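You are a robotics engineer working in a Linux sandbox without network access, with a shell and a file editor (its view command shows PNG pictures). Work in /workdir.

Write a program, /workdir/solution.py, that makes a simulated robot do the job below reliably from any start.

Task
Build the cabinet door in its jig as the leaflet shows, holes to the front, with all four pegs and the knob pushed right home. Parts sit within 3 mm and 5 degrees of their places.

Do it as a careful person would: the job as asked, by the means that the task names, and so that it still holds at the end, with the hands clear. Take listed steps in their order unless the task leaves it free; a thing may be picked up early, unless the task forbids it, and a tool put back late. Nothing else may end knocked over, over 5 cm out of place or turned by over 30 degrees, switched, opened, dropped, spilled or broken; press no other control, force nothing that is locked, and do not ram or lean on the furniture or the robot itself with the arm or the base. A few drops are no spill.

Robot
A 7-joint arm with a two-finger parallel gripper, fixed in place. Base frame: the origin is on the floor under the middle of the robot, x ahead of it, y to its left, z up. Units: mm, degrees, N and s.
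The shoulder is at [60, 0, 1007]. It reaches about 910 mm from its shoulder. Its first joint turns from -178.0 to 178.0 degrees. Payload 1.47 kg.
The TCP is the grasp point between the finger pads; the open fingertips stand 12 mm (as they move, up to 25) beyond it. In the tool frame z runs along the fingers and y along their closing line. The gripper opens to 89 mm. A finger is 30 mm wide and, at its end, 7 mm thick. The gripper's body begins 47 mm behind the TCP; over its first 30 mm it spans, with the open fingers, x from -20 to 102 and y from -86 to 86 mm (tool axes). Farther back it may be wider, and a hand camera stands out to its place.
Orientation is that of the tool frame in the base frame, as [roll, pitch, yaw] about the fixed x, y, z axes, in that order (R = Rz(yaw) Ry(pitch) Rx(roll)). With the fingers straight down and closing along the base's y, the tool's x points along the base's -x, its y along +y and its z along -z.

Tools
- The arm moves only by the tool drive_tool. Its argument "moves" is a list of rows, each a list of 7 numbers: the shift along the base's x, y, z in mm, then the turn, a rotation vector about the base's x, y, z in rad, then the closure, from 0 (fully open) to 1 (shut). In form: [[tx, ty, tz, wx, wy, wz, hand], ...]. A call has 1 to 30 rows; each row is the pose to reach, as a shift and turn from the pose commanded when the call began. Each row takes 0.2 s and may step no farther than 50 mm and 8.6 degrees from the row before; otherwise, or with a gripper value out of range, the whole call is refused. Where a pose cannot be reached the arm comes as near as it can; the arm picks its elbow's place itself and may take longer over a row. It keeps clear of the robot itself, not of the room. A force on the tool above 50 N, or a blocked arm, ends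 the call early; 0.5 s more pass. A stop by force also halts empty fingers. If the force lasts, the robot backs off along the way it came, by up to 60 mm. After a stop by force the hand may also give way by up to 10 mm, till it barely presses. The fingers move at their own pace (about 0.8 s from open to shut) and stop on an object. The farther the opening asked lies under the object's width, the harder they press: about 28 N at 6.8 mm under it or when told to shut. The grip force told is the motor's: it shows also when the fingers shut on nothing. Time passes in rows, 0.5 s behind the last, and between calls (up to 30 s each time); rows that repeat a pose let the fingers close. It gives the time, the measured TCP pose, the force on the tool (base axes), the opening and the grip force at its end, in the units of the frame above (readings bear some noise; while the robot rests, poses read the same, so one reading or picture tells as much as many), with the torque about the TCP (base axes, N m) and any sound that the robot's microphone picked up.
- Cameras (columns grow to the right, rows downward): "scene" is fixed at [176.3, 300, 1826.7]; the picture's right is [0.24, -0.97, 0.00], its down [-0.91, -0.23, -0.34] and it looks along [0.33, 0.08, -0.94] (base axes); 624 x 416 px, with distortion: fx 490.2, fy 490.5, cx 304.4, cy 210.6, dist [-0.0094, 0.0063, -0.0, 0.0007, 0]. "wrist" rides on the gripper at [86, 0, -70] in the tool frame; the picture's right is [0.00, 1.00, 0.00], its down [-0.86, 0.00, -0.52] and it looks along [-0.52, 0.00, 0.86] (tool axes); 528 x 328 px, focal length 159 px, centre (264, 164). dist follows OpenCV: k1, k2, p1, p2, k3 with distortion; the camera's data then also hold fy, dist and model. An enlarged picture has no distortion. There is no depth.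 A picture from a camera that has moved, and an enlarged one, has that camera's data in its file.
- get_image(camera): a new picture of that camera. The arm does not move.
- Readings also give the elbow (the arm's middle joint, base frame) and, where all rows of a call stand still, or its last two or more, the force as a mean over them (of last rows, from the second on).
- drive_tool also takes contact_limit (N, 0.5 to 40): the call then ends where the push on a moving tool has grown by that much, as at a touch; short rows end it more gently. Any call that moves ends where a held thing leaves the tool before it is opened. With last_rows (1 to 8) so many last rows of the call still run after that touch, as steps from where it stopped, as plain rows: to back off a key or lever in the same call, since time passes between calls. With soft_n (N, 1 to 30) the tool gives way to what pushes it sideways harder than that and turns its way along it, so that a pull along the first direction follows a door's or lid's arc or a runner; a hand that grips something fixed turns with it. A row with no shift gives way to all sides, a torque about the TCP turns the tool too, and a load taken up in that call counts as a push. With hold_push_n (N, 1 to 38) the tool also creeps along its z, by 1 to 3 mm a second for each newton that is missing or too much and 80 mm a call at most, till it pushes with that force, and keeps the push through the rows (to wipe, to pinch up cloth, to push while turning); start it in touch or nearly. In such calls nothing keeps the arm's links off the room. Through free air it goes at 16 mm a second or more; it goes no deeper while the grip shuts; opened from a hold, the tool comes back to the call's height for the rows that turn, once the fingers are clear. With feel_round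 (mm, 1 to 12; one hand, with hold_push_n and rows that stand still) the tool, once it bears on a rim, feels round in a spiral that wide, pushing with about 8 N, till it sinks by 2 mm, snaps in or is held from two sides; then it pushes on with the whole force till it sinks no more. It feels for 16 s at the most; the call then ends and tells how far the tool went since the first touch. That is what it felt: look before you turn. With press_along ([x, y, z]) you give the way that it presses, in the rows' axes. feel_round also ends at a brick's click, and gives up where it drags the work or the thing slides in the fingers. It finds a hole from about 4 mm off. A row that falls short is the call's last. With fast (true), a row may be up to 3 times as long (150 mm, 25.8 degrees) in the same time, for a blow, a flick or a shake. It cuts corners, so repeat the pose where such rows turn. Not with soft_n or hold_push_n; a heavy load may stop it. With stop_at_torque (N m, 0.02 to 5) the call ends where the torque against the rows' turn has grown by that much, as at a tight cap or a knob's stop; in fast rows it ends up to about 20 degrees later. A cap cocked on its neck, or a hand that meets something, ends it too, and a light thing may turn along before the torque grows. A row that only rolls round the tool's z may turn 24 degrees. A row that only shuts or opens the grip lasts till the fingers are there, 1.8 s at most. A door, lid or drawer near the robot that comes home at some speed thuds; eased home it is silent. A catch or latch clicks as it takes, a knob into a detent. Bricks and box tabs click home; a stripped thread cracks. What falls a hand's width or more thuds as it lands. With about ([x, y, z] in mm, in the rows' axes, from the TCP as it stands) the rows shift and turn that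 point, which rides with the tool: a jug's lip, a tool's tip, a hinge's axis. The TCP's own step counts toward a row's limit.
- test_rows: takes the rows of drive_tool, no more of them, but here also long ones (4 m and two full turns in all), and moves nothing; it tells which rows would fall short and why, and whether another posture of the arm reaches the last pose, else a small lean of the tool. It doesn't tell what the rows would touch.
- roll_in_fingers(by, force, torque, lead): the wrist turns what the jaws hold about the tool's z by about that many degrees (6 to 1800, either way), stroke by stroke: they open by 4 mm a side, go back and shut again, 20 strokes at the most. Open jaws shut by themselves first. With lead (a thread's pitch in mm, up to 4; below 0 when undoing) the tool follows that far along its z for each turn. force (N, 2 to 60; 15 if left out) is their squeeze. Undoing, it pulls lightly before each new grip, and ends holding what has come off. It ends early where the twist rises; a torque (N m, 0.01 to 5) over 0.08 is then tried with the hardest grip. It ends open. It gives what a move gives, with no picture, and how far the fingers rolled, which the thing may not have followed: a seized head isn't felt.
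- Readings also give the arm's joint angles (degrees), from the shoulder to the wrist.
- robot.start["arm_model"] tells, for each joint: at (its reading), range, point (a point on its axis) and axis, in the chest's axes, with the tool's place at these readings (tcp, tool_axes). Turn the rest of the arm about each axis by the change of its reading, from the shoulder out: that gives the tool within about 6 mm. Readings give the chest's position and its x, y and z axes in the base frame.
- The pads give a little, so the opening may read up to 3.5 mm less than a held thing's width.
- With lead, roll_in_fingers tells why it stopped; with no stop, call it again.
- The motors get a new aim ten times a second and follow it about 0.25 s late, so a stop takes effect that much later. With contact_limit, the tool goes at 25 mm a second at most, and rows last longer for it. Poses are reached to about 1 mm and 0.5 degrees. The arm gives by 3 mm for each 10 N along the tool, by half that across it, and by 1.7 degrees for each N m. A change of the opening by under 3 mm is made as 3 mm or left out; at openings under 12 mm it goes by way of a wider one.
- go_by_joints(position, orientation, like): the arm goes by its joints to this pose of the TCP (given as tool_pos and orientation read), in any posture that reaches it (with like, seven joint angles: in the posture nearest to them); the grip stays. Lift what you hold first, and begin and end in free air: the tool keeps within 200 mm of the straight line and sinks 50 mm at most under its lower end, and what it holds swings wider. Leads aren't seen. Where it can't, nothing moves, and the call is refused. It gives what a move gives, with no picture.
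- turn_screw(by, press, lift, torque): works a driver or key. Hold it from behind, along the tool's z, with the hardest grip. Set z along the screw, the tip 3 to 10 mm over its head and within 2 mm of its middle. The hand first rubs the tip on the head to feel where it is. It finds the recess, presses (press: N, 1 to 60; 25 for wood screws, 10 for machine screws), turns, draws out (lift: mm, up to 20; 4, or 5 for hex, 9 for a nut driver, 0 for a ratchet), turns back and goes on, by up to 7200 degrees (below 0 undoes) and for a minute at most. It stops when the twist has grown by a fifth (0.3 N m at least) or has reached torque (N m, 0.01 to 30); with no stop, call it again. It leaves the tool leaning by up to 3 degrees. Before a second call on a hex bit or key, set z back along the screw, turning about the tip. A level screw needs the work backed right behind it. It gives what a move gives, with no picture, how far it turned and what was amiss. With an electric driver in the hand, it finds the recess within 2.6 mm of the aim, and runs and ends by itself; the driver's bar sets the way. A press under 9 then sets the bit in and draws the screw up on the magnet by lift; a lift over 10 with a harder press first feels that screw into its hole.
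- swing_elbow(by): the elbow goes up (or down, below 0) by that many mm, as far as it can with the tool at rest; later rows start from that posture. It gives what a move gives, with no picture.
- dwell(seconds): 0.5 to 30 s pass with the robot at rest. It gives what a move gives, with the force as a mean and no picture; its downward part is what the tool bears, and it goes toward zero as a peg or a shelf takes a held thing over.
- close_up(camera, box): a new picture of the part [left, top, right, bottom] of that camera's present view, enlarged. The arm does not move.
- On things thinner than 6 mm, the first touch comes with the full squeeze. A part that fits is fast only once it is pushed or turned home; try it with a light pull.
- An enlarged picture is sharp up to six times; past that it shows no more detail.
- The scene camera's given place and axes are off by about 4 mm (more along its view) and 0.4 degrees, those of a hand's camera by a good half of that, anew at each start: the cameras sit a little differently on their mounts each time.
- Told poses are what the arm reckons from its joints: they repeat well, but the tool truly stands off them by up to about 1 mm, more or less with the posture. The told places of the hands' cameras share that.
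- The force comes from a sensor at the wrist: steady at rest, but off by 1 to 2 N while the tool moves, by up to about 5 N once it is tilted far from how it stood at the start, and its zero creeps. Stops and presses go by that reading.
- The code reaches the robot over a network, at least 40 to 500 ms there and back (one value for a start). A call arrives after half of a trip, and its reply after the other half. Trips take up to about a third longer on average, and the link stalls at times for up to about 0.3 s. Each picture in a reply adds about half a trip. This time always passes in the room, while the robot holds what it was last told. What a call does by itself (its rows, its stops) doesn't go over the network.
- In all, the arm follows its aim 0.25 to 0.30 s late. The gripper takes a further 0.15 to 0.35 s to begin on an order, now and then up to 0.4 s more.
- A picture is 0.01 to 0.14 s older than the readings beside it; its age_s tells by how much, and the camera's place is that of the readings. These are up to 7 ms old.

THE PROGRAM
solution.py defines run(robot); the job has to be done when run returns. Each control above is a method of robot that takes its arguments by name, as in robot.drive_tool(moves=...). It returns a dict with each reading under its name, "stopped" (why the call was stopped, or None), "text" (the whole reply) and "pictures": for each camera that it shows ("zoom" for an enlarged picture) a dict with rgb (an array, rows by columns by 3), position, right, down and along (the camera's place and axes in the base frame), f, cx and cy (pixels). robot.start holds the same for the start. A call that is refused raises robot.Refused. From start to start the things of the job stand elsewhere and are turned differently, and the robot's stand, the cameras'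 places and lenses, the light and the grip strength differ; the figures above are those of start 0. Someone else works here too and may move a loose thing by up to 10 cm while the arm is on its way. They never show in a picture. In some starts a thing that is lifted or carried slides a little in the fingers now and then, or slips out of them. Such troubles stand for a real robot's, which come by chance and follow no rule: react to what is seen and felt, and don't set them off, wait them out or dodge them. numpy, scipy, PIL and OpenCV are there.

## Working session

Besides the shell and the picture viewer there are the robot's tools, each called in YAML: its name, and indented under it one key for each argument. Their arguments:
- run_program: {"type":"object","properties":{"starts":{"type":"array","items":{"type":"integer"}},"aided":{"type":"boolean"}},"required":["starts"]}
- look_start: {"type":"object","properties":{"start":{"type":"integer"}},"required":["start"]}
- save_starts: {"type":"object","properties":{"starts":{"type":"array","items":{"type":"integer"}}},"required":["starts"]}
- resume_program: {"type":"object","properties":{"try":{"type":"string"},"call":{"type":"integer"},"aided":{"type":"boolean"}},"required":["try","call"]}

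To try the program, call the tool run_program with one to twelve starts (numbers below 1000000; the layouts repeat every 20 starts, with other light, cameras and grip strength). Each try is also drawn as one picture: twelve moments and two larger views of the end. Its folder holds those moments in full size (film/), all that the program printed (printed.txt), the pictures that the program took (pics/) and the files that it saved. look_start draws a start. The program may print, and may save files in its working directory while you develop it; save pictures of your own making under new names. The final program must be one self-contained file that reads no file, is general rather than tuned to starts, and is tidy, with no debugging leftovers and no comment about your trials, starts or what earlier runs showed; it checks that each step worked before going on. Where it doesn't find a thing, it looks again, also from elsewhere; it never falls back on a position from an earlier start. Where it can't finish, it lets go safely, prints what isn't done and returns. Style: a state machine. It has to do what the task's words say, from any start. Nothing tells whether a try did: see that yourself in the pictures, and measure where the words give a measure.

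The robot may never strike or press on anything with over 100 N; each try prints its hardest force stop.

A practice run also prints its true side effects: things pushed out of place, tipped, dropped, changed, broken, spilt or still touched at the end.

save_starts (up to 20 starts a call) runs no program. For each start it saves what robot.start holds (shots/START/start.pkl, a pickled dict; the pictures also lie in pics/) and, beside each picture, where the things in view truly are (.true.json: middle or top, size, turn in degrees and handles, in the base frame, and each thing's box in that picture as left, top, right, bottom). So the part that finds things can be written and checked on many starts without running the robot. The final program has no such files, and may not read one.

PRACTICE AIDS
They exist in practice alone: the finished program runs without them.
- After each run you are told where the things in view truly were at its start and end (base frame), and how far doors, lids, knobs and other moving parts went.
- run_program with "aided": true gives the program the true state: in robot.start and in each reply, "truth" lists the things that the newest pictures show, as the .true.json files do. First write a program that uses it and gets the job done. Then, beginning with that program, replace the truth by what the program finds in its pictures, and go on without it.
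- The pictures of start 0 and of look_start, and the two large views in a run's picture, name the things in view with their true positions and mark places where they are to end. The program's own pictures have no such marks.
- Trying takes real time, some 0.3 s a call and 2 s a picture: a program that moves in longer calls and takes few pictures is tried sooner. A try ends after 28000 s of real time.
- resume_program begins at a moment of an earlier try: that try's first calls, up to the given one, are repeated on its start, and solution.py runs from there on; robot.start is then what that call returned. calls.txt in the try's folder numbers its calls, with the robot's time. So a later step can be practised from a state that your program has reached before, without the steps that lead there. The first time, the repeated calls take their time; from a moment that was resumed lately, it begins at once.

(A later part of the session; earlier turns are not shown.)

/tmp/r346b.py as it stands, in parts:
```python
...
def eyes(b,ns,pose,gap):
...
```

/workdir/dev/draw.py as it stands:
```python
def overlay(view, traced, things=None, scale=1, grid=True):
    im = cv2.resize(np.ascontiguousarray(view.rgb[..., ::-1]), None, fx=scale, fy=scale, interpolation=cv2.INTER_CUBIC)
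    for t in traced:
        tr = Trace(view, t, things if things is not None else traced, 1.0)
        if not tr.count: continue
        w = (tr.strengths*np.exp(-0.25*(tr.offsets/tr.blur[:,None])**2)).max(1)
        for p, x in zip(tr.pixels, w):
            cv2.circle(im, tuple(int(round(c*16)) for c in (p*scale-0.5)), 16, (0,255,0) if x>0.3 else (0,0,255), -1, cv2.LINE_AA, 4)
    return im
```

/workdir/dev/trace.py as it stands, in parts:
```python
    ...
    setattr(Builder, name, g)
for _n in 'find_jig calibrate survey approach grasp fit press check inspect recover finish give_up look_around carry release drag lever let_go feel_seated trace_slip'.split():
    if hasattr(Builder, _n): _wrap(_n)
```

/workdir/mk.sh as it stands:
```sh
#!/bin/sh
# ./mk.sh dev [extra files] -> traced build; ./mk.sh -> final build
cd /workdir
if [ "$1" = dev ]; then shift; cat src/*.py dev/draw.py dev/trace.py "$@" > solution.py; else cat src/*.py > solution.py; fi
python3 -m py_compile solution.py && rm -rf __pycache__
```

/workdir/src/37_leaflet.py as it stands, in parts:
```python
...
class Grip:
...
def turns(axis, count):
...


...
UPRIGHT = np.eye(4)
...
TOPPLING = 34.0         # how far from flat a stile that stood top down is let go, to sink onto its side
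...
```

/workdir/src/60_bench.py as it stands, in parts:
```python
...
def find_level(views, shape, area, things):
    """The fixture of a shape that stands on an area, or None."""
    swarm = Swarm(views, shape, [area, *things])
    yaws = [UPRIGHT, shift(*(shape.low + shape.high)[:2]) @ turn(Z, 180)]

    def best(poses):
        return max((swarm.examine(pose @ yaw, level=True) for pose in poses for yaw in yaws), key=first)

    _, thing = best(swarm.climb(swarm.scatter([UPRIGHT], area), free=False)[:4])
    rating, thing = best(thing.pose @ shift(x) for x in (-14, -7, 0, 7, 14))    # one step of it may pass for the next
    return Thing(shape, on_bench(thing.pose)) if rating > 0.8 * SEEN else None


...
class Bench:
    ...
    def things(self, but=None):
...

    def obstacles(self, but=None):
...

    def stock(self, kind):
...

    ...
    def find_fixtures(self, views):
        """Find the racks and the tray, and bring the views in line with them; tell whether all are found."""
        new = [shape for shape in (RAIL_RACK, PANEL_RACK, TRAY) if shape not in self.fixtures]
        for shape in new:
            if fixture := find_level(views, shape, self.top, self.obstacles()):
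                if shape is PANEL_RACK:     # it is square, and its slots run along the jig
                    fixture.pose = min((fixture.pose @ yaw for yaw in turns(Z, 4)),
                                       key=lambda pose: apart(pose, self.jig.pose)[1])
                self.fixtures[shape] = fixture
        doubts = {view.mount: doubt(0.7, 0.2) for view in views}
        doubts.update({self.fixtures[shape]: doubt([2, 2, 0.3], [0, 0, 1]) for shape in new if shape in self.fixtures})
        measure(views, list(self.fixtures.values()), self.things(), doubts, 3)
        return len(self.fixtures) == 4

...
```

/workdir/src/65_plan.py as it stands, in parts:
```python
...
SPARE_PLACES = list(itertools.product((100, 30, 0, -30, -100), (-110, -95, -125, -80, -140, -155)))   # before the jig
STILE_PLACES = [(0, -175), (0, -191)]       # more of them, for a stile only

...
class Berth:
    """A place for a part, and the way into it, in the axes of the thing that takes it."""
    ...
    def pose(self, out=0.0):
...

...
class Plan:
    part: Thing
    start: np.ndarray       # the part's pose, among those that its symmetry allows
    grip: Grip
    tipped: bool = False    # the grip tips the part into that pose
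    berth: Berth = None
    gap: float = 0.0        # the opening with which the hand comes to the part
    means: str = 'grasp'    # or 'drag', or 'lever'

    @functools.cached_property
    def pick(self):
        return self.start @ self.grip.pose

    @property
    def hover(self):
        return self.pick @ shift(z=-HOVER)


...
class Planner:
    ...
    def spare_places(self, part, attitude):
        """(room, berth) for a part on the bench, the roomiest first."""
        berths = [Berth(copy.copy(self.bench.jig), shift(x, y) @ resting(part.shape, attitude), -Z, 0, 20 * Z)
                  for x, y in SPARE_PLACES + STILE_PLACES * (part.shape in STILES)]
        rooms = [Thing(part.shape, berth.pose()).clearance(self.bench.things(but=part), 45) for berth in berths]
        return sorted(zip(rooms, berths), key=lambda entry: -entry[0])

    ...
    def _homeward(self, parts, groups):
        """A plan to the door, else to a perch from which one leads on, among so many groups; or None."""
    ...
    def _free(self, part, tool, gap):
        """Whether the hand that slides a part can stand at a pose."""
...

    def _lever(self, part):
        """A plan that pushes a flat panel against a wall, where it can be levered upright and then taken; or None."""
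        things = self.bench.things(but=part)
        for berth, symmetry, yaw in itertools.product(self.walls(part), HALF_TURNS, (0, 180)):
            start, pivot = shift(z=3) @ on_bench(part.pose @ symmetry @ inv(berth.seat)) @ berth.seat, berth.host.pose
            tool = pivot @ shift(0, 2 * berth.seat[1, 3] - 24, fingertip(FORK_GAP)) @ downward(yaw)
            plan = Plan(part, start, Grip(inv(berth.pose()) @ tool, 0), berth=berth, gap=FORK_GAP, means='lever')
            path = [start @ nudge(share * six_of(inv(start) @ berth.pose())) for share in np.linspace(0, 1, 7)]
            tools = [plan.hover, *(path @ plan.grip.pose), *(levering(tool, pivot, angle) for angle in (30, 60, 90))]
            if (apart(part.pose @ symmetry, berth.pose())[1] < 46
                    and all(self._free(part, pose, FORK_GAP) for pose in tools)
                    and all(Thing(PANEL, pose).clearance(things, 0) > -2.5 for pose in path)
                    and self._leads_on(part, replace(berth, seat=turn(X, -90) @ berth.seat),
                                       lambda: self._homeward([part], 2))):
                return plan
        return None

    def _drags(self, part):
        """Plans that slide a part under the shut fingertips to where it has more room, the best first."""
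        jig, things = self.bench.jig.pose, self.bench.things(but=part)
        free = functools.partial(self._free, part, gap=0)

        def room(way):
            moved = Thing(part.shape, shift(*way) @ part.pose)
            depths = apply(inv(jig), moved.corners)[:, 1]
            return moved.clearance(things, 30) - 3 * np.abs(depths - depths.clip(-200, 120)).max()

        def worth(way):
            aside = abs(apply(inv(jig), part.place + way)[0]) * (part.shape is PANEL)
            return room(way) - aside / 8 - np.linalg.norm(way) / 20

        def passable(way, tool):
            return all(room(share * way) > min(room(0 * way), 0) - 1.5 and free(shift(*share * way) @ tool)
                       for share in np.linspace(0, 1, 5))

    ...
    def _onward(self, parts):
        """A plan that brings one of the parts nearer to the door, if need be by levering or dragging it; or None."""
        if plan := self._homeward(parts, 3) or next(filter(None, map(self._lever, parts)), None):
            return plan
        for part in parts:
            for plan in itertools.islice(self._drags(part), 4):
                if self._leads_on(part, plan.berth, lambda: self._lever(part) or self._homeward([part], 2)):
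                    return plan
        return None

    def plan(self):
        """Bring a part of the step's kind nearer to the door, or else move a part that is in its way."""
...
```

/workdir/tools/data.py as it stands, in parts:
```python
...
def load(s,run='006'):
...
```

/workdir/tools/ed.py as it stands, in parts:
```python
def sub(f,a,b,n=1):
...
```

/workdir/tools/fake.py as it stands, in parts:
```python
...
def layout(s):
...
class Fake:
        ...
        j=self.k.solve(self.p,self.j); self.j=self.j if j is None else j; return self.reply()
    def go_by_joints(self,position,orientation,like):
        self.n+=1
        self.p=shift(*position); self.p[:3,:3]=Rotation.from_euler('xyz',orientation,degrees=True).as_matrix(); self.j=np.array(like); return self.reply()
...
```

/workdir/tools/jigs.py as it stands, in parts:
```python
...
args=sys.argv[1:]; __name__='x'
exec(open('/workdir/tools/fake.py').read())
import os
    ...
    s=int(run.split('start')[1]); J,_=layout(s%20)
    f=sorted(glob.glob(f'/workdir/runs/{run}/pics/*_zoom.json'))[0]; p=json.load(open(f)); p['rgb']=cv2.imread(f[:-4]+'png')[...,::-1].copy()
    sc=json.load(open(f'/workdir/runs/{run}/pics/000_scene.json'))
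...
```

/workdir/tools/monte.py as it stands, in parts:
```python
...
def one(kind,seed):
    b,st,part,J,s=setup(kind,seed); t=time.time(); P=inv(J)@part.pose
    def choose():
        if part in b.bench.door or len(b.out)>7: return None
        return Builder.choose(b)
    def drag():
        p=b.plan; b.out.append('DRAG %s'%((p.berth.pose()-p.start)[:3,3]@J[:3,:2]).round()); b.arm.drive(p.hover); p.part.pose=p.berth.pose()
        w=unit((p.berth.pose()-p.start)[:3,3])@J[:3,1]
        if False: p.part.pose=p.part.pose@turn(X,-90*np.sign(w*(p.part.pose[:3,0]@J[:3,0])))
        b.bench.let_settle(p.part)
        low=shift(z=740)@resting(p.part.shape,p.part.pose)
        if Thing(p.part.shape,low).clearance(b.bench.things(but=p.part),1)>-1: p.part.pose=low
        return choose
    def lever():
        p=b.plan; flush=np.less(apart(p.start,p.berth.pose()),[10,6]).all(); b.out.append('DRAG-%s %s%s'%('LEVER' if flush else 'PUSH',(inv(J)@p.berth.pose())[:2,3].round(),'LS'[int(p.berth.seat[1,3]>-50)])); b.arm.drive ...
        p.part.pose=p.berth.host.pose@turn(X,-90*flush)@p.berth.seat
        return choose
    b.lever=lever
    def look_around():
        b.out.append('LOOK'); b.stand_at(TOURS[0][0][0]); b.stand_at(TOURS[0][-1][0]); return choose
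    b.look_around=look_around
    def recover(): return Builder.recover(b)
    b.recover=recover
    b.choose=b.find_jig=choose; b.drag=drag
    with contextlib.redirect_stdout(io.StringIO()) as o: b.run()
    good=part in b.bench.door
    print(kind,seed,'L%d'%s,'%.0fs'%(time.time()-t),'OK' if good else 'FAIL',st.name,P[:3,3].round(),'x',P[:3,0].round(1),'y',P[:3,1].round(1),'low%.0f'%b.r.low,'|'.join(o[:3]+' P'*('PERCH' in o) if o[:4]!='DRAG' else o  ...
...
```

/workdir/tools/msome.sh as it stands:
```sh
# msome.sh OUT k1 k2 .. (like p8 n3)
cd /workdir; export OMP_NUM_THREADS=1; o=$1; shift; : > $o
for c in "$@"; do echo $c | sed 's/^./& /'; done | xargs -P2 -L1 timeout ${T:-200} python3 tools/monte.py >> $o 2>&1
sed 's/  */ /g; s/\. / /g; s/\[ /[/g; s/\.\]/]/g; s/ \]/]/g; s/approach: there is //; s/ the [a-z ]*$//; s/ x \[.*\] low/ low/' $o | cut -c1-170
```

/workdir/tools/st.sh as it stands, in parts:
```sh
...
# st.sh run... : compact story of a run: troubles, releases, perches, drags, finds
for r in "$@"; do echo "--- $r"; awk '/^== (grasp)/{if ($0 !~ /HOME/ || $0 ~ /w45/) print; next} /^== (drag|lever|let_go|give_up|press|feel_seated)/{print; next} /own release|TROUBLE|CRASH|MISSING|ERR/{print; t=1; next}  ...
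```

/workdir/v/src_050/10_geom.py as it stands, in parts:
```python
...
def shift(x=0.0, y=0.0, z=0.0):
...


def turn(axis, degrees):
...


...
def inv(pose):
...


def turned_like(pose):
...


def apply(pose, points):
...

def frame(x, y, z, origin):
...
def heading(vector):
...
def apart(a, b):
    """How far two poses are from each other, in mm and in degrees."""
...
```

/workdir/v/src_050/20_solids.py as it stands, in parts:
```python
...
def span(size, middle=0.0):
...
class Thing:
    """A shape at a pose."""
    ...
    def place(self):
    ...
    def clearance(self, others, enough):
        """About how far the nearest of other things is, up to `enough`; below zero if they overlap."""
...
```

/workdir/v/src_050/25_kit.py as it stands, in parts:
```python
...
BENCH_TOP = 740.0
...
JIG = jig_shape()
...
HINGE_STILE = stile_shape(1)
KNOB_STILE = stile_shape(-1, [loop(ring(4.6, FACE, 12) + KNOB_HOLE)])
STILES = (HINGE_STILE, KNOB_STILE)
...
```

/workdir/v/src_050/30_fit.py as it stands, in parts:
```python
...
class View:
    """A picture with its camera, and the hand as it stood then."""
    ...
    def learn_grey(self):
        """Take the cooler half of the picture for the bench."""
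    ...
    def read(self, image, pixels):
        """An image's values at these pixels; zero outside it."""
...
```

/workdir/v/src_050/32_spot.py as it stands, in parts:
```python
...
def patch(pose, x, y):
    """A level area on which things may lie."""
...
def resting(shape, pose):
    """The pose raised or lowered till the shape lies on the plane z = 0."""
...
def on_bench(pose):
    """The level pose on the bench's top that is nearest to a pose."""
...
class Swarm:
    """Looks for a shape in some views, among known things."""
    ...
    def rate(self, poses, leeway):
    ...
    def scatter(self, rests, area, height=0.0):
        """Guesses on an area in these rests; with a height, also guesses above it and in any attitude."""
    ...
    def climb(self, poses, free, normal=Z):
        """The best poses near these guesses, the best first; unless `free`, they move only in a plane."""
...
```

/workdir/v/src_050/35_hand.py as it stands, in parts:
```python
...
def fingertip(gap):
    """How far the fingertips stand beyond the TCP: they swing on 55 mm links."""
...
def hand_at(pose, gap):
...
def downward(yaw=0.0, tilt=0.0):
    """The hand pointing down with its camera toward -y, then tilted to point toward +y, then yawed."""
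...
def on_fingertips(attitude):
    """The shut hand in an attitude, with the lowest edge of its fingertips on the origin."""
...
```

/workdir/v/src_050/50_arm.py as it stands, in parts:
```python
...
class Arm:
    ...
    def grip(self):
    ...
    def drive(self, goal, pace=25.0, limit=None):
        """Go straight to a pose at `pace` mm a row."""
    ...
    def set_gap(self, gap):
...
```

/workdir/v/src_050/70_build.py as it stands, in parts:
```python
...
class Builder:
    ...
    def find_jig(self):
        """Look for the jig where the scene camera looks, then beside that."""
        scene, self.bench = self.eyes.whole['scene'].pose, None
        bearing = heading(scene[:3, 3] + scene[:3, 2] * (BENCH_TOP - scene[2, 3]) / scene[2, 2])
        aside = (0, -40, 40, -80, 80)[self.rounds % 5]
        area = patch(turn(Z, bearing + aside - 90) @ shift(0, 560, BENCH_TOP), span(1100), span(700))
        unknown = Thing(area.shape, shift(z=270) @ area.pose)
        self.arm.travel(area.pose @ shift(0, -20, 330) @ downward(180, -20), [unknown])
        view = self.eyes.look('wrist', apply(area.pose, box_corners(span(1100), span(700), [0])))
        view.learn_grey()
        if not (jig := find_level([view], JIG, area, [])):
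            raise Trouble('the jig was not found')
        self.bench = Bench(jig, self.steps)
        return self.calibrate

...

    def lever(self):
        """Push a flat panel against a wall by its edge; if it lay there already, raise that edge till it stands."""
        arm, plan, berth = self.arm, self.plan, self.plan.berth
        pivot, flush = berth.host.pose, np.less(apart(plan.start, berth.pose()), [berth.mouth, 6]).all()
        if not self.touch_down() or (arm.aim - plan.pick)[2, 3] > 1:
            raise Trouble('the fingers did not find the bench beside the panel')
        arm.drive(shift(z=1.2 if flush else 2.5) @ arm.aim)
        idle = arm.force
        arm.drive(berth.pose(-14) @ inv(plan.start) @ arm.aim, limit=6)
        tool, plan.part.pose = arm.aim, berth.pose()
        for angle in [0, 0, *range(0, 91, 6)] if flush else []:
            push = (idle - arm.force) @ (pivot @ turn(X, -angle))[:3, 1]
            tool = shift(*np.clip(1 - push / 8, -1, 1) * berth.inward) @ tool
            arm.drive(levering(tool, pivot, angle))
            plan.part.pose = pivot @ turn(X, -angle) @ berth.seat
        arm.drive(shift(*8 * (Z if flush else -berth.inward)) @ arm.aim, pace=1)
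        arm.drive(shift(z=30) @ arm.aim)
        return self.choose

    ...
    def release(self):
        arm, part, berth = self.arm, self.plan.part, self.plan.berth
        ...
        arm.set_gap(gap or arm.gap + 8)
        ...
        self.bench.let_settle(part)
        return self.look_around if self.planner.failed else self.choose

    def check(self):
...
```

```bash
cd /workdir && export OMP_NUM_THREADS=1; cat > /tmp/jj2.py <<'E'
import sys
args=sys.argv[1:]; __name__='x'
exec(open('/workdir/tools/fake.py').read())
for run in args:
    s=int(run.split('start')[1]); J,_=layout(s%20)
    f=sorted(glob.glob(f'/workdir/runs/{run}/pics/*_zoom.json'))[0]; p=json.load(open(f)); p['rgb']=cv2.imread(f[:-4]+'png')[...,::-1].copy()
    b=Builder(Fake(s%20)); told=frame(p['right'],p['down'],p['along'],p['position'])
    v=View(p,b.eyes.mounts['wrist'],hand_at(told@inv(b.eyes.on_hand),88.8)); v.learn_grey()
    area=patch(J,span(1100),span(700)); sw=Swarm([v],JIG,[area])
    P=sw.climb(sw.scatter([UPRIGHT],area),False)[:5]
    print(run,' '.join('(%.0f,%.0f,%.0f:%.2f)'%(*(inv(J)@q)[:2,3],heading((inv(J)@q)[:3,0]),sw.rate(q[None],1)[0]) for q in P),'true %.2f'%sw.rate(J[None],1)[0])
E
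python3 /tmp/jj2.py 050_start421 044_start377 043_start350 034_start263 031_start225 035_start281 036_start289 026_start114 050_start420
```

```text
050_start421 (-0,-3,-1:0.73) (-0,2,180:0.59) (-120,-3,1:0.40) (119,-4,-1:0.38) (-35,-4,-0:0.37) true 0.55
044_start377 (-0,-3,0:0.64) (120,-7,-4:0.37) (-118,-4,1:0.37) (-41,7,-179:0.35) (-113,-15,9:0.33) true 0.53
043_start350 (3,0,-0:0.70) (2,-2,-4:0.61) (3,-3,-177:0.44) (122,3,3:0.41) (-118,3,-1:0.39) true 0.60
034_start263 (2,-2,0:0.69) (-36,-1,-1:0.39) (1,-28,2:0.38) (-107,-2,-179:0.37) (122,-2,1:0.36) true 0.57
031_start225 (-1,-3,-0:0.74) (-120,-1,-1:0.38) (122,-1,2:0.38) (-91,1,-1:0.36) (-2,-8,-173:0.36) true 0.67
035_start281 (0,-2,0:0.66) (122,-2,-0:0.41) (117,-7,-5:0.37) (40,-3,-0:0.35) (-115,-1,-177:0.34) true 0.56
036_start289 (2,-0,-0:0.63) (-106,1,-179:0.36) (42,0,0:0.35) (-36,-0,1:0.34) (-119,3,-180:0.34) true 0.56
026_start114 (-1,-5,1:0.56) (0,1,-178:0.52) (-2,-16,-8:0.39) (119,-22,2:0.34) (38,3,-179:0.33) true 0.40
050_start420 (-1,-2,0:0.66) (35,8,180:0.34) (-110,0,-177:0.33) (-42,6,-179:0.31) (-110,4,179:0.31) true 0.58
```

```bash
cd /workdir && export OMP_NUM_THREADS=1; cp v/src_050/60_bench.py src/60_bench.py; python3 - <<'E'
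exec(open('tools/ed.py').read())
sub('src/60_bench.py','''    """The fixture of a shape that stands on an area, or None."""
    swarm = Swarm(views, shape, [area, *things])
''','''    """The fixture of a shape that stands on an area, among known things that bear or hide it; or None."""
    swarm = Swarm(views, shape, things)
''')
sub('src/60_bench.py','find_level(views, shape, self.top, self.obstacles())','find_level(views, shape, self.top, [self.top, *self.obstacles()])')
sub('src/70_build.py','''        if not (jig := find_level([view], JIG, area, [])):
''','''        lowest = Thing(area.shape, shift(z=-5) @ area.pose)     # how the camera sits is not yet known
        if not (jig := find_level([view], JIG, area, [lowest])):
''')
E
cat /tmp/jr | N=2 xargs -P2 -n20 python3 tools/jigs.py > /tmp/jigs1 2>&1; wc -l < /tmp/jigs1; grep -E "WRONG|MISS" /tmp/jigs1; sort -k3 -n /tmp/jigs1 | head -6; sort -k4 -n /tmp/jigs1 | tail -2; N=3 python3 tools/jigs.py 051_start421
```

```text
167
035_start284 ok 0.37 7 0 | ok 0.38 7 0
028_start140 ok 0.39 1 0 | ok 0.39 1 0
030_start207 ok 0.39 3 0 | ok 0.39 3 0
044_start377 ok 0.40 2 0 | ok 0.40 1 0
026_start114 ok 0.41 3 0 | ok 0.41 3 0
033_start253 ok 0.41 4 0 | ok 0.42 4 0
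035_start284 ok 0.37 7 0 | ok 0.38 7 0
041_start348 ok 0.62 7 0 | ok 0.62 7 0
051_start421 ok 0.52 2 0 | ok 0.52 2 0 | ok 0.52 2 0
```

```bash
cd /workdir; cat > dev/topdown.py <<'E'
# ======================= dev: swap the stiles' roles, so that the "knob stile" truly stands groove up =======================
_T = {'state': 0}
_release, _choose, _grasp = Builder.release, Builder.choose, Builder.grasp
@functools.wraps(_choose)
def choose(self):
    pair = [p for p in self.bench.loose if p.shape in STILES]
    if _T['state'] == 0 and len(pair) == 2:
        _T['state'] = 1
        h, k = sorted(pair, key=lambda p: p.shape is KNOB_STILE)
        h.shape, k.shape, h.pose = KNOB_STILE, HINGE_STILE, h.pose @ turn(X, 180)
    if self.steps[0].part and len(self.steps) > 2:
        self.steps[:] = [self.steps[0], self.steps[6]]
    return None if self.rounds > 5 else _choose(self)
@functools.wraps(_grasp)
def grasp(self):
    r = _grasp(self)
    return None if self.plan.grip.width == 45 else r
Builder.grasp, Builder.choose = grasp, choose
E
./mk.sh dev dev/topdown.py
```

```text
(no output)
```

run_program:
  starts: [1,12,6,9]
  aided: true

```text
start 1: the program ran to its end; ended at 294 s after 89 calls; force stops 0; side effects: shk stile low is still touched; picture: runs/052_start1/film.png
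truly, at the start (base frame, mm): hinge stile middle [439.0, 244.0, 762.0], turned -46.0 degrees; knob stile middle [407.0, 179.0, 762.0], turned -46.0 degrees; end rail middle [247.0, 382.0, 829.0], turned -45.0 degrees; middle rail middle [304.0, 438.0, 829.0], turned -45.0 degrees; end rail middle [361.0, 495.0, 829.0], turned 135.0 degrees; door panel middle [672.0, 92.0, 808.0], turned -45.0 degrees; door panel middle [721.0, 142.0, 808.0], turned -45.0 degrees; square peg middle [561.0, 69.0, 766.0], turned -40.0 degrees; square peg middle [590.0, 39.0, 766.0], turned -45.0 degrees; square peg middle [619.0, 11.0, 766.0], turned -45.0 degrees; square peg middle [647.0, -18.0, 766.0], turned -45.0 degrees; wooden knob middle [739.0, -82.0, 760.0], turned -42.0 degrees
truly, at the end (base frame, mm): hinge stile middle [383.0, 168.0, 785.0], turned 132.0 degrees; knob stile middle [519.0, 308.0, 802.0], turned -45.0 degrees; end rail middle [247.0, 382.0, 829.0], turned -45.0 degrees; middle rail middle [304.0, 438.0, 829.0], turned -45.0 degrees; end rail middle [361.0, 495.0, 829.0], turned 135.0 degrees; door panel middle [672.0, 92.0, 808.0], turned -45.0 degrees; door panel middle [721.0, 142.0, 808.0], turned -45.0 degrees; square peg middle [561.0, 69.0, 766.0], turned -40.0 degrees; square peg middle [590.0, 39.0, 766.0], turned -45.0 degrees; square peg middle [619.0, 11.0, 766.0], turned -45.0 degrees; square peg middle [647.0, -18.0, 766.0], turned -45.0 degrees; wooden knob middle [739.0, -82.0, 760.0], turned -42.0 degrees

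start 12: the program ran to its end; ended at 203 s after 80 calls; force stops 0; side effects: shk stile low is still touched; picture: runs/052_start12/film.png
truly, at the start (base frame, mm): hinge stile middle [531.0, 331.0, 762.0], turned -41.0 degrees; knob stile middle [463.0, 247.0, 762.0], turned -48.0 degrees; end rail middle [318.0, 453.0, 829.0], turned -45.0 degrees; middle rail middle [375.0, 509.0, 829.0], turned -45.0 degrees; end rail middle [431.0, 566.0, 829.0], turned 135.0 degrees; door panel middle [742.0, 163.0, 808.0], turned -45.0 degrees; door panel middle [792.0, 212.0, 808.0], turned -45.0 degrees; square peg middle [630.0, 138.0, 766.0], turned -48.0 degrees; square peg middle [661.0, 110.0, 766.0], turned -45.0 degrees; square peg middle [692.0, 77.0, 766.0], turned -51.0 degrees; square peg middle [720.0, 53.0, 766.0], turned -44.0 degrees; wooden knob middle [818.0, -41.0, 751.0], turned 37.0 degrees
truly, at the end (base frame, mm): hinge stile middle [480.0, 269.0, 785.0], turned -46.0 degrees; knob stile middle [591.0, 379.0, 802.0], turned -45.0 degrees; end rail middle [318.0, 453.0, 829.0], turned -45.0 degrees; middle rail middle [375.0, 509.0, 829.0], turned -45.0 degrees; end rail middle [431.0, 566.0, 829.0], turned 135.0 degrees; door panel middle [742.0, 163.0, 808.0], turned -45.0 degrees; door panel middle [792.0, 212.0, 808.0], turned -45.0 degrees; square peg middle [630.0, 138.0, 766.0], turned -48.0 degrees; square peg middle [661.0, 110.0, 766.0], turned -45.0 degrees; square peg middle [692.0, 77.0, 766.0], turned -51.0 degrees; square peg middle [720.0, 53.0, 766.0], turned -44.0 degrees; wooden knob middle [818.0, -41.0, 751.0], turned 37.0 degrees

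start 6: the program ran to its end; ended at 340 s after 107 calls; force stops 0; side effects: shk stile low is still touched; picture: runs/052_start6/film.png
truly, at the start (base frame, mm): hinge stile middle [328.0, 322.0, 762.0], turned -43.0 degrees; knob stile middle [258.0, 271.0, 762.0], turned -58.0 degrees; end rail middle [106.0, 453.0, 829.0], turned -45.0 degrees; middle rail middle [163.0, 509.0, 829.0], turned -45.0 degrees; end rail middle [219.0, 566.0, 829.0], turned 135.0 degrees; door panel middle [530.0, 163.0, 808.0], turned -45.0 degrees; door panel middle [580.0, 212.0, 808.0], turned -45.0 degrees; square peg middle [428.0, 136.0, 766.0], turned -53.0 degrees; square peg middle [452.0, 104.0, 766.0], turned -44.0 degrees; square peg middle [488.0, 75.0, 766.0], turned -44.0 degrees; square peg middle [506.0, 53.0, 766.0], turned -45.0 degrees; wooden knob middle [538.0, -22.0, 751.0], turned -176.0 degrees
truly, at the end (base frame, mm): hinge stile middle [264.0, 271.0, 784.0], turned -46.0 degrees; knob stile middle [378.0, 379.0, 802.0], turned -45.0 degrees; end rail middle [106.0, 453.0, 829.0], turned -45.0 degrees; middle rail middle [163.0, 509.0, 829.0], turned -45.0 degrees; end rail middle [219.0, 566.0, 829.0], turned 135.0 degrees; door panel middle [530.0, 163.0, 808.0], turned -45.0 degrees; door panel middle [580.0, 212.0, 808.0], turned -45.0 degrees; square peg middle [428.0, 136.0, 766.0], turned -53.0 degrees; square peg middle [452.0, 104.0, 766.0], turned -44.0 degrees; square peg middle [488.0, 75.0, 766.0], turned -44.0 degrees; square peg middle [506.0, 53.0, 766.0], turned -45.0 degrees; wooden knob middle [538.0, -22.0, 751.0], turned -176.0 degrees
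fit: a pose is out of reach

start 9: the program ran to its end; ended at 345 s after 104 calls; force stops 0; side effects: shk stile low is still touched; picture: runs/052_start9/film.png
truly, at the start (base frame, mm): hinge stile middle [388.0, 302.0, 762.0], turned -46.0 degrees; knob stile middle [394.0, 234.0, 762.0], turned -45.0 degrees; end rail middle [212.0, 417.0, 829.0], turned -45.0 degrees; middle rail middle [269.0, 474.0, 829.0], turned -45.0 degrees; end rail middle [325.0, 530.0, 829.0], turned 135.0 degrees; door panel middle [636.0, 127.0, 808.0], turned -45.0 degrees; door panel middle [686.0, 177.0, 808.0], turned -45.0 degrees; square peg middle [525.0, 110.0, 766.0], turned -67.0 degrees; square peg middle [559.0, 65.0, 766.0], turned -48.0 degrees; square peg middle [591.0, 39.0, 766.0], turned -41.0 degrees; square peg middle [612.0, 18.0, 766.0], turned -45.0 degrees; wooden knob middle [688.0, -80.0, 751.0], turned 138.0 degrees
truly, at the end (base frame, mm): hinge stile middle [360.0, 216.0, 784.0], turned 136.0 degrees; knob stile middle [485.0, 343.0, 802.0], turned -45.0 degrees; end rail middle [212.0, 417.0, 829.0], turned -45.0 degrees; middle rail middle [269.0, 474.0, 829.0], turned -45.0 degrees; end rail middle [325.0, 530.0, 829.0], turned 135.0 degrees; door panel middle [636.0, 127.0, 808.0], turned -45.0 degrees; door panel middle [686.0, 177.0, 808.0], turned -45.0 degrees; square peg middle [559.0, 65.0, 766.0], turned -48.0 degrees; square peg middle [591.0, 39.0, 766.0], turned -41.0 degrees; square peg middle [612.0, 18.0, 766.0], turned -45.0 degrees; wooden knob middle [688.0, -80.0, 751.0], turned 138.0 degrees
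approach: a pose is out of reach
```

```bash
cd /workdir && for s in 1 12 6 9; do echo "-- $s"; awk '/== grasp knob/{n=1} n==1' runs/052_start$s/log.txt | awk '/TRUE hinge/{t=$0} /^== (grasp|look|drag|let_go)|confirm|TROUBLE|reach/{print} /^== (release|approach)/{print $1,$2,t}' | sed 's/  */ /g; s/\[ /[/g; s/ \]/]/g; s/KNOB_STILE//' | cut -c1-330; done
```

```text
-- 1
== grasp knob stile cpu 135 grip w19 c15 gap 35 [0.31 -0.01 -0.95] perch
== release TRUE hinge stile [-0.6 -191.2 22.] y-180 t34
== approach TRUE hinge stile [2.2 -202.5 9.] y-180 t0
 M009 confirm True 23/ 0/ 0/ 41/ 38/  at [9.9 -186.9 27.2] d [9.7 4.5 5.3] [-8.2 -0.7 1.] ERR [10.9 -186.6 -34.8]
 M010 confirm True 17/ 0/ 61/ 60/ 0/  at [5.4 -195.6 16.2] d [-4.5 -8.7 -11.] [42.5 3.3 -4.7] ERR [6.4 -195.3 -45.8]
== grasp knob stile cpu 177 grip w45 c29 gap 61 [0.54 -0.03 -0.84] perch
-- 12
== grasp knob stile cpu 77 grip w19 c15 gap 35 [0. 0. -1.] perch
== release TRUE hinge stile [-0.1 -154.5 20.] y-0 t147
== approach TRUE hinge stile [-0.1 -155.9 9.] y-1 t180
 M009 confirm True 47/ 47 46/ 47 46/ 47 0/ 39 0/ 38  at [0.2 -155.5 9.5] d [0.2 -0.8 0.3] [0. 0. -0.6] ERR [0.1 -156.6 -52.5]
== grasp knob stile cpu 80 grip w45 c29 gap 61 [-0. 0. -1.] HOME
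-- 6
== grasp knob stile cpu 172 grip w19 c19 gap 35 [0.59 0.02 -0.81] perch
 #68 t232 drive n6 [0. 0. -7.9] r0 {'contact_limit': 5.0} -> [-10.1 -212.7 37.3] F [0 -1 -2] gap 18.7 sq27 out of reach, approached as far as the arm can: row 6 (row 6: the arm would meet the robot's body; short by 4.0 mm and 0.0 degrees) [72 10 24 164 -86 68 -118]
!! TROUBLE a pose is out of reach
== release TRUE hinge stile [-1. -155.3 20.] y-0 t147
== look_around knob stile cpu 175 
== approach TRUE hinge stile [-5.2 -155.3 9.] y-1 t180
 M012 confirm True 94/ 84  at [-5. -156.3 9.7] d [0.1 -0.2 0.2] [-0. -0.1 -0.] ERR [-4. -156.5 -52.3]
== grasp knob stile cpu 257 grip w45 c35 gap 61 [0.31 -0. -0.95] perch
-- 9
== grasp knob stile cpu 137 grip w19 c15 gap 35 [0.31 -0.01 -0.95] perch
== release TRUE hinge stile [-0.1 -174.6 20.] y180 t33
== approach TRUE hinge stile [1.3 -178.9 9.] y-179 t0
 #75 t249 drive n24 [4.6 32.3 -7.1] r165 -> [6.8 -186.2 112.] F [0 -1 0] gap 28.5 sq0 out of reach, approached as far as the arm can: row 18 (row 18: joint 6, 7 at its end (1 is at the shoulder); short by 2.0 mm and 5.0 degrees) [147 -104 -68 125 103 -95 -175]
!! TROUBLE a pose is out of reach
== let_go knob stile cpu 152 
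== look_around knob stile cpu 152 
== approach TRUE hinge stile [1.3 -178.9 9.] y-179 t0
 M010 confirm True 61/ 62  at [1.1 -178.3 9.9] d [-0.1 -0. 0.5] [0.2 -0. 0.1] ERR [0.4 -178.3 -52.1]
== grasp knob stile cpu 218 grip w45 c35 gap 61 [-0.31 -0. -0.95] HOME
```

```bash
cd /workdir; python3 - <<'E'
exec(open('tools/ed.py').read())
sub('src/65_plan.py',"# more of them, for a stile only","# more of them, for a standing stile only")
sub('src/65_plan.py','''        berths = [Berth(copy.copy(self.bench.jig), shift(x, y) @ resting(part.shape, attitude), -Z, 0, 20 * Z)
                  for x, y in SPARE_PLACES + STILE_PLACES * (part.shape in STILES)]
''','''        berths = [Berth(copy.copy(self.bench.jig), shift(x, y) @ resting(part.shape, attitude), -Z, 0, 20 * Z)
                  for x, y in SPARE_PLACES + STILE_PLACES * bool(part.shape in STILES and abs(attitude[2, 2]) > 0.9)]
''')
sub('src/70_build.py','''        return self.look_around if self.planner.failed else self.choose
''','''        toppled = apart(part.pose, berth.pose())[1] > TOPPLING - 2
        return self.look_around if self.planner.failed or toppled else self.choose
''')
E
(T=600 sh tools/msome.sh /tmp/u u0 u1 u2 u3 u4 u5 u6 u7 u8 u9 u10 u11 u12 u13 u14 u15 u16 u17 u18 u19 > /tmp/u.out 2>&1); cat /tmp/u.out
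```

```text
Still running in the background as job /tmp/bash_jobs.1000/08a327059ae9 (pid 14031).
```

```bash
cd /workdir && cat /tmp/u.out; cat tools/fakeall.sh; ls /tmp/m* /tmp/o* 2>/dev/null | head -30
```

```text
u 0 L0 95s OK knob stile [5 -146 22] low-146 KNO P|LOO|KNO 
u 1 L1 104s OK knob stile [14 -131 22] low-131 KNO P|LOO|KNO 
u 3 L3 129s OK knob stile [-6 -141 22] low-141 KNO P|LOO|KNO P|KNO 
u 2 L2 159s OK knob stile [3 -186 22] low-189 KNO P|LOO|KNO 
u 4 L4 99s OK knob stile [25 -189 22] low-189 KNO P|LOO|KNO 
u 5 L5 159s OK knob stile [3 -140 22] low-190 KNO P|LOO|KNO 
u 6 L6 142s OK knob stile [-21 -85 22] low-125 KNO P|LOO|KNO P|KNO 
u 7 L7 141s OK knob stile [15 -168 22] low-168 KNO P|LOO|KNO 
u 8 L8 143s OK knob stile [11 -174 22] low-174 KNO P|LOO|KNO 
u 9 L9 119s OK knob stile [-10 -149 22] low-149 KNO P|LOO|KNO 
u 10 L10 134s OK knob stile [16 -132 22] low-140 KNO P|LOO|KNO P|KNO 
u 11 L11 132s OK knob stile [-11 -176 22] low-175 KNO P|LOO|KNO P|KNO 
u 12 L12 93s OK knob stile [-5 -191 22] low-191 KNO P|LOO|KNO 
u 14 L14 94s OK knob stile [2 -192 22] low-192 KNO P|LOO|KNO 
u 13 L13 135s OK knob stile [8 -87 22] low-170 KNO P|LOO|KNO P|KNO 
u 16 L16 95s OK knob stile [17 -160 22] low-160 KNO P|LOO|KNO 
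u 15 L15 135s OK knob stile [-19 -113 22] low-125 KNO P|LOO|KNO P|KNO 
u 17 L17 95s OK knob stile [-1 -98 22] low-125 KNO P|LOO|KNO 
u 18 L18 98s OK knob stile [-25 -141 22] low-141 KNO P|LOO|KNO 
u 19 L19 142s OK knob stile [-18 -128 22] low-140 KNO P|LOO|KNO 
cd /workdir; (timeout 550 python3 -u tools/fake.py $1 > /tmp/o1 2>&1 & timeout 550 python3 -u tools/fake.py $2 > /tmp/o2 2>&1; wait); cat /tmp/o1 /tmp/o2 | uniq | sed -E 's/[A-Z]{3} c0 g16 0\/-?[0-9]+>0\/-?[0-9]+ s[0-5],[0-5] \| //g; s/PEG c[0-9]+ g1[06] 25\/-?[0-9]+v>25\/90v s[0-9],[0-9] \| //g' | cut -c1-420
/tmp/m.py
/tmp/m.txt
/tmp/m421.png
/tmp/mast.png
/tmp/mf.txt
/tmp/mo
/tmp/mo.done
/tmp/mo2
/tmp/mp
/tmp/ms
/tmp/o.jpg
/tmp/o1
/tmp/o2
/tmp/o_new
/tmp/one.py
```

```bash
cd /workdir && export OMP_NUM_THREADS=1; grep -hE "^[hk] " /tmp/mo /tmp/mo2 /tmp/m.txt 2>/dev/null | awk '{print $1,$2,$5}' | sort -u | awk '{c[$1" "$3]++} END{for(k in c)print k,c[k]}'; sh tools/fakeall.sh "0 1 2 3 4 5 6 7 8 9" "10 11 12 13 14 15 16 17 18 19" | awk '{print $1,$2,$3,$4,$5, ($0 ~ /RECOVER|OOR|Not done|Error/ ? "BAD " $0 : "")}' | tr '\n' ';'; echo; T=500 sh tools/msome.sh /tmp/hk h0 h1 h2 h3 h4 h5 h6 h7 h8 h9 k0 k1 k2 k3 k4 k5 k6 k7 k8 k9 > /dev/null; sed 's/  */ /g; s/\. / /g; s/\[ /[/g; s/\.\]/]/g; s/ \]/]/g; s/ x \[[^]]*\]//; s/[a-z]* stile//g' /tmp/hk | cut -c1-130
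```

```text
h FAIL 1
k OK 24
h OK 22
0 45s rows 1242 y-166 ;1 21s rows 1206 y-176 ;2 22s rows 1302 y-148 ;3 18s rows 1204 y-176 ;4 15s rows 1114 y-162 ;5 14s rows 1202 y-160 ;6 14s rows 1195 y-170 ;7 15s rows 1168 y-181 ;8 18s rows 1203 y-182 ;9 14s rows 1242 y-155 ;10 14s rows 1180 y-163 ;11 14s rows 1219 y-177 ;12 27s rows 1037 y-183 ;13 14s rows 1226 y-184 ;14 35s rows 1173 y-150 ;15 18s rows 1212 y-174 ;16 55s rows 1325 y-186 ;17 43s rows 1288 y-190 ;18 15s rows 1226 y-189 ;19 15s rows 1190 y-185 ;
Still running in the background as job /tmp/bash_jobs.1000/e0231a61d032 (pid 14518).
```

```bash
for i in $(seq 55); do [ -f /tmp/bash_jobs.1000/e0231a61d032/rc ] && break; sleep 10; done; sed 's/  */ /g; s/\. / /g; s/\[ /[/g; s/\.\]/]/g; s/ \]/]/g; s/ x \[[^]]*\]//; s/[a-z]* stile//g' /tmp/hk | cut -c1-130
```

```text
h 0 L14 1s OK  [-14 -116 22] y [-0 1 0] low-115 HIN 
h 1 L7 2s OK  [24 -97 22] y [-0 1 0] low-97 HIN 
h 3 L0 13s OK  [-14 -101 10] y [0 0 1] low-101 HIN P|HIN 
h 4 L4 1s OK  [-13 -66 22] y [0.1 1 0] low-66 HIN 
h 2 L3 47s OK  [-7 -103 10] y [0 -0 -1] low-103 HIN P|HIN P|HIN 
h 6 L8 35s OK  [3 -68 10] y [-0 0 1] low-93 DRAG [0 -25]|HIN P|HIN 
h 8 L13 1s OK  [10 -90 22] y [0.2 1 0] low-90 HIN 
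k 0 L2 21s OK  [0 -90 10] y [0 0 1] low-104 KNO P|KNO 
k 1 L17 92s OK  [2 -109 22] y [-0.1 -1 0] low-125 KNO P|LOO|KNO 
k 2 L10 137s OK  [-10 -77 22] y [-0 -1 0] low-140 KNO P|LOO|KNO 
k 3 L12 1s OK  [-11 -89 22] y [0.1 1 0] low-89 KNO 
k 4 L17 23s OK  [-9 -107 10] y [-0 -0 -1] low-107 KNO 
k 5 L14 98s OK  [-6 -88 22] y [-0.2 -1 0] low-125 KNO P|LOO|KNO 
k 6 L11 27s OK  [2 -186 10] y [0 0 1] low-186 KNO P|KNO 
k 8 L4 26s OK  [13 -139 10] y [0 0 1] low-149 KNO P|KNO 
k 9 L18 23s OK  [-2 -154 10] y [-0 -0 -1] low-154 KNO 
k 7 L7 144s OK  [17 -177 22] y [-0 -1 0] low-177 KNO P|LOO|KNO 
```

```bash
cd /workdir && export OMP_NUM_THREADS=1; python3 - <<'E'
exec(open('tools/ed.py').read())
sub('src/65_plan.py',"# or 'drag', or 'lever'","# or 'drag', 'lever' or 'topple'")
sub('src/65_plan.py','''    def _lever(self, part):
''','''    def _topple(self, part):
        """A plan that pushes a stile that stands top down onto the side where it has more room; or None."""
        if part.shape not in STILES or part.pose[2, 2] > -0.99 or part.place[2] > BENCH_TOP + 25:
            return None
        options = [(0, None)]
        for side, height, yaw in itertools.product(turns(Z, 2), (36, 42), (0, 180)):
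            foot = Thing(part.shape, on_bench(part.pose) @ side)
            lying = shift(y=32) @ resting(part.shape, turn(X, -90) @ turned_like(inv(foot.pose) @ part.pose))
            tool = foot.pose @ shift(0, -30, height) @ on_fingertips(downward(yaw))
            berth = Berth(foot, lying, Y, 32, 0 * Y)
            plan = Plan(part, part.pose, Grip(inv(part.pose) @ tool, 0), berth=berth, means='topple')
            if all(self._free(part, pose, 0) for pose in (plan.hover, tool, shift(*berth.mouth * berth.inward) @ tool)):
                options.append((self._room(part, berth.pose()), plan))
        return max(options, key=first)[1]

    def _lever(self, part):
''')
sub('src/65_plan.py','''    def _topple(self, part):
''','''    def _room(self, part, pose):
        """How much room a part would have at a pose; less where it would lie too near the bench's edge."""
        moved = Thing(part.shape, pose)
        depths = apply(inv(self.bench.jig.pose), moved.corners)[:, 1]
        return moved.clearance(self.bench.things(but=part), 30) - 3 * np.abs(depths - depths.clip(-200, 120)).max()

    def _topple(self, part):
''')
sub('src/65_plan.py','''        jig, things = self.bench.jig.pose, self.bench.things(but=part)
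        free = functools.partial(self._free, part, gap=0)

        def room(way):
            moved = Thing(part.shape, shift(*way) @ part.pose)
            depths = apply(inv(jig), moved.corners)[:, 1]
            return moved.clearance(things, 30) - 3 * np.abs(depths - depths.clip(-200, 120)).max()
''','''        jig, free = self.bench.jig.pose, functools.partial(self._free, part, gap=0)

        def room(way):
            return self._room(part, shift(*way) @ part.pose)
''')
sub('src/65_plan.py','''        """A plan that brings one of the parts nearer to the door, if need be by levering or dragging it; or None."""
        if plan := self._homeward(parts, 3) or next(filter(None, map(self._lever, parts)), None):
            return plan
''','''        """A plan that brings one of the parts nearer to the door, if need be without gripping it; or None."""
        if plan := (next(filter(None, map(self._topple, parts)), None) or self._homeward(parts, 3)
                    or next(filter(None, map(self._lever, parts)), None)):
            return plan
''')
sub('src/70_build.py','''    def lever(self):
''','''    def topple(self):
        """Push a stile that stands top down over onto its side."""
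        arm, plan, berth = self.arm, self.plan, self.plan.berth
        arm.set_gap(plan.gap)
        arm.drive(plan.hover)
        if arm.drive(plan.pick, limit=6) and arm.drive(shift(*berth.mouth * berth.inward) @ arm.aim, pace=3, limit=6):
            plan.part.pose = berth.pose()
        arm.drive(shift(z=40) @ arm.aim)
        return self.look_around

    def lever(self):
''')
sub('tools/monte.py','''    b.lever=lever
''','''    b.lever=lever
    def topple():
        b.out.append('TOP'); b.plan.grip.width=0; Builder.topple(b); return look_around
    b.topple=topple
''')
sub('dev/trace.py','drag lever let_go','drag lever topple let_go')
sub('tools/st.sh','drag|lever','drag|topple|lever')
E
awk 'length>120' src/*.py; T=250 sh tools/msome.sh /tmp/hk h5 h7 h9 v1 v6 v0 v2 v3 v4 v5 u0 u1 u2 u3 u4 u5 > /dev/null; sed 's/  */ /g; s/\. / /g; s/\[ /[/g; s/\.\]/]/g; s/ \]/]/g; s/ x \[.*\] low/ low/; s/[a-z]* stile//g' /tmp/hk | cut -c1-130
```

```text
h 5 L10 9s OK  [9 -83 22] low-114 TOP|LOO|HIN P|HIN 
h 7 L15 38s OK  [-23 -108 22] low-191 KNO P|TOP|LOO|HIN P|HIN 
v 1 L1 9s OK  [-24 -77 22] low-109 TOP|LOO|HIN P|HIN 
v 6 L6 51s OK  [-25 -69 22] low-161 KNO P|TOP|LOO|DRAG [0 15]|HIN P|HIN 
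v 0 L0 47s OK  [-11 -109 22] low-95 TOP|LOO|HIN P|HIN P|HIN 
v 2 L2 90s OK  [-23 -64 22] low-175 DRAG [-0 -25]|KNO P|TOP|LOO|HIN P|HIN 
v 3 L3 37s OK  [-9 -90 22] low-175 KNO P|TOP|LOO|HIN P|HIN 
v 4 L4 23s OK  [-6 -82 22] low-97 TOP|LOO|DRAG [-18 18]|HIN P|HIN 
v 5 L5 9s OK  [8 -78 22] low-110 TOP|LOO|HIN P|HIN 
u 0 L0 20s OK  [5 -146 22] low-120 TOP|LOO|KNO P|KNO 
u 1 L1 25s OK  [14 -131 22] low-116 TOP|LOO|KNO P|KNO 
u 2 L2 28s OK  [3 -186 22] low-157 TOP|LOO|KNO P|KNO 
u 3 L3 27s OK  [-6 -141 22] low-125 TOP|LOO|KNO P|KNO 
u 4 L4 25s OK  [25 -189 22] low-163 TOP|LOO|KNO P|KNO 
u 5 L5 28s OK  [3 -140 22] low-116 TOP|LOO|KNO P|KNO 
```

```bash
cd /workdir; cat > dev/topple.py <<'E'
# ======================= dev: take the groove-up hinge stile for one that stands top down, till it lies =======================
_T = {'state': 0}
_approach, _choose, _topple = Builder.approach, Builder.choose, Builder.topple
@functools.wraps(_approach)
def approach(self):
    part = self.bench.stock(self.step.kind)[0]
    if abs(part.pose[2, 2]) < 0.8: _T['state'] = 1
    if _T['state'] == 0 and part.pose[2, 2] > 0.9: part.pose = part.pose @ turn(X, 180)
    return _approach(self)
@functools.wraps(_topple)
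def topple(self):
    if self.bench.jig.place[0] > 500:
        self.plan.pick[2, 3] = BENCH_TOP + 42 + fingertip(0)
    return _topple(self)
@functools.wraps(_choose)
def choose(self):
    return None if self.steps[0].part or self.rounds > 8 else _choose(self)
Builder.approach, Builder.choose, Builder.topple = approach, choose, topple
E
./mk.sh dev dev/topple.py
```

```text
(no output)
```

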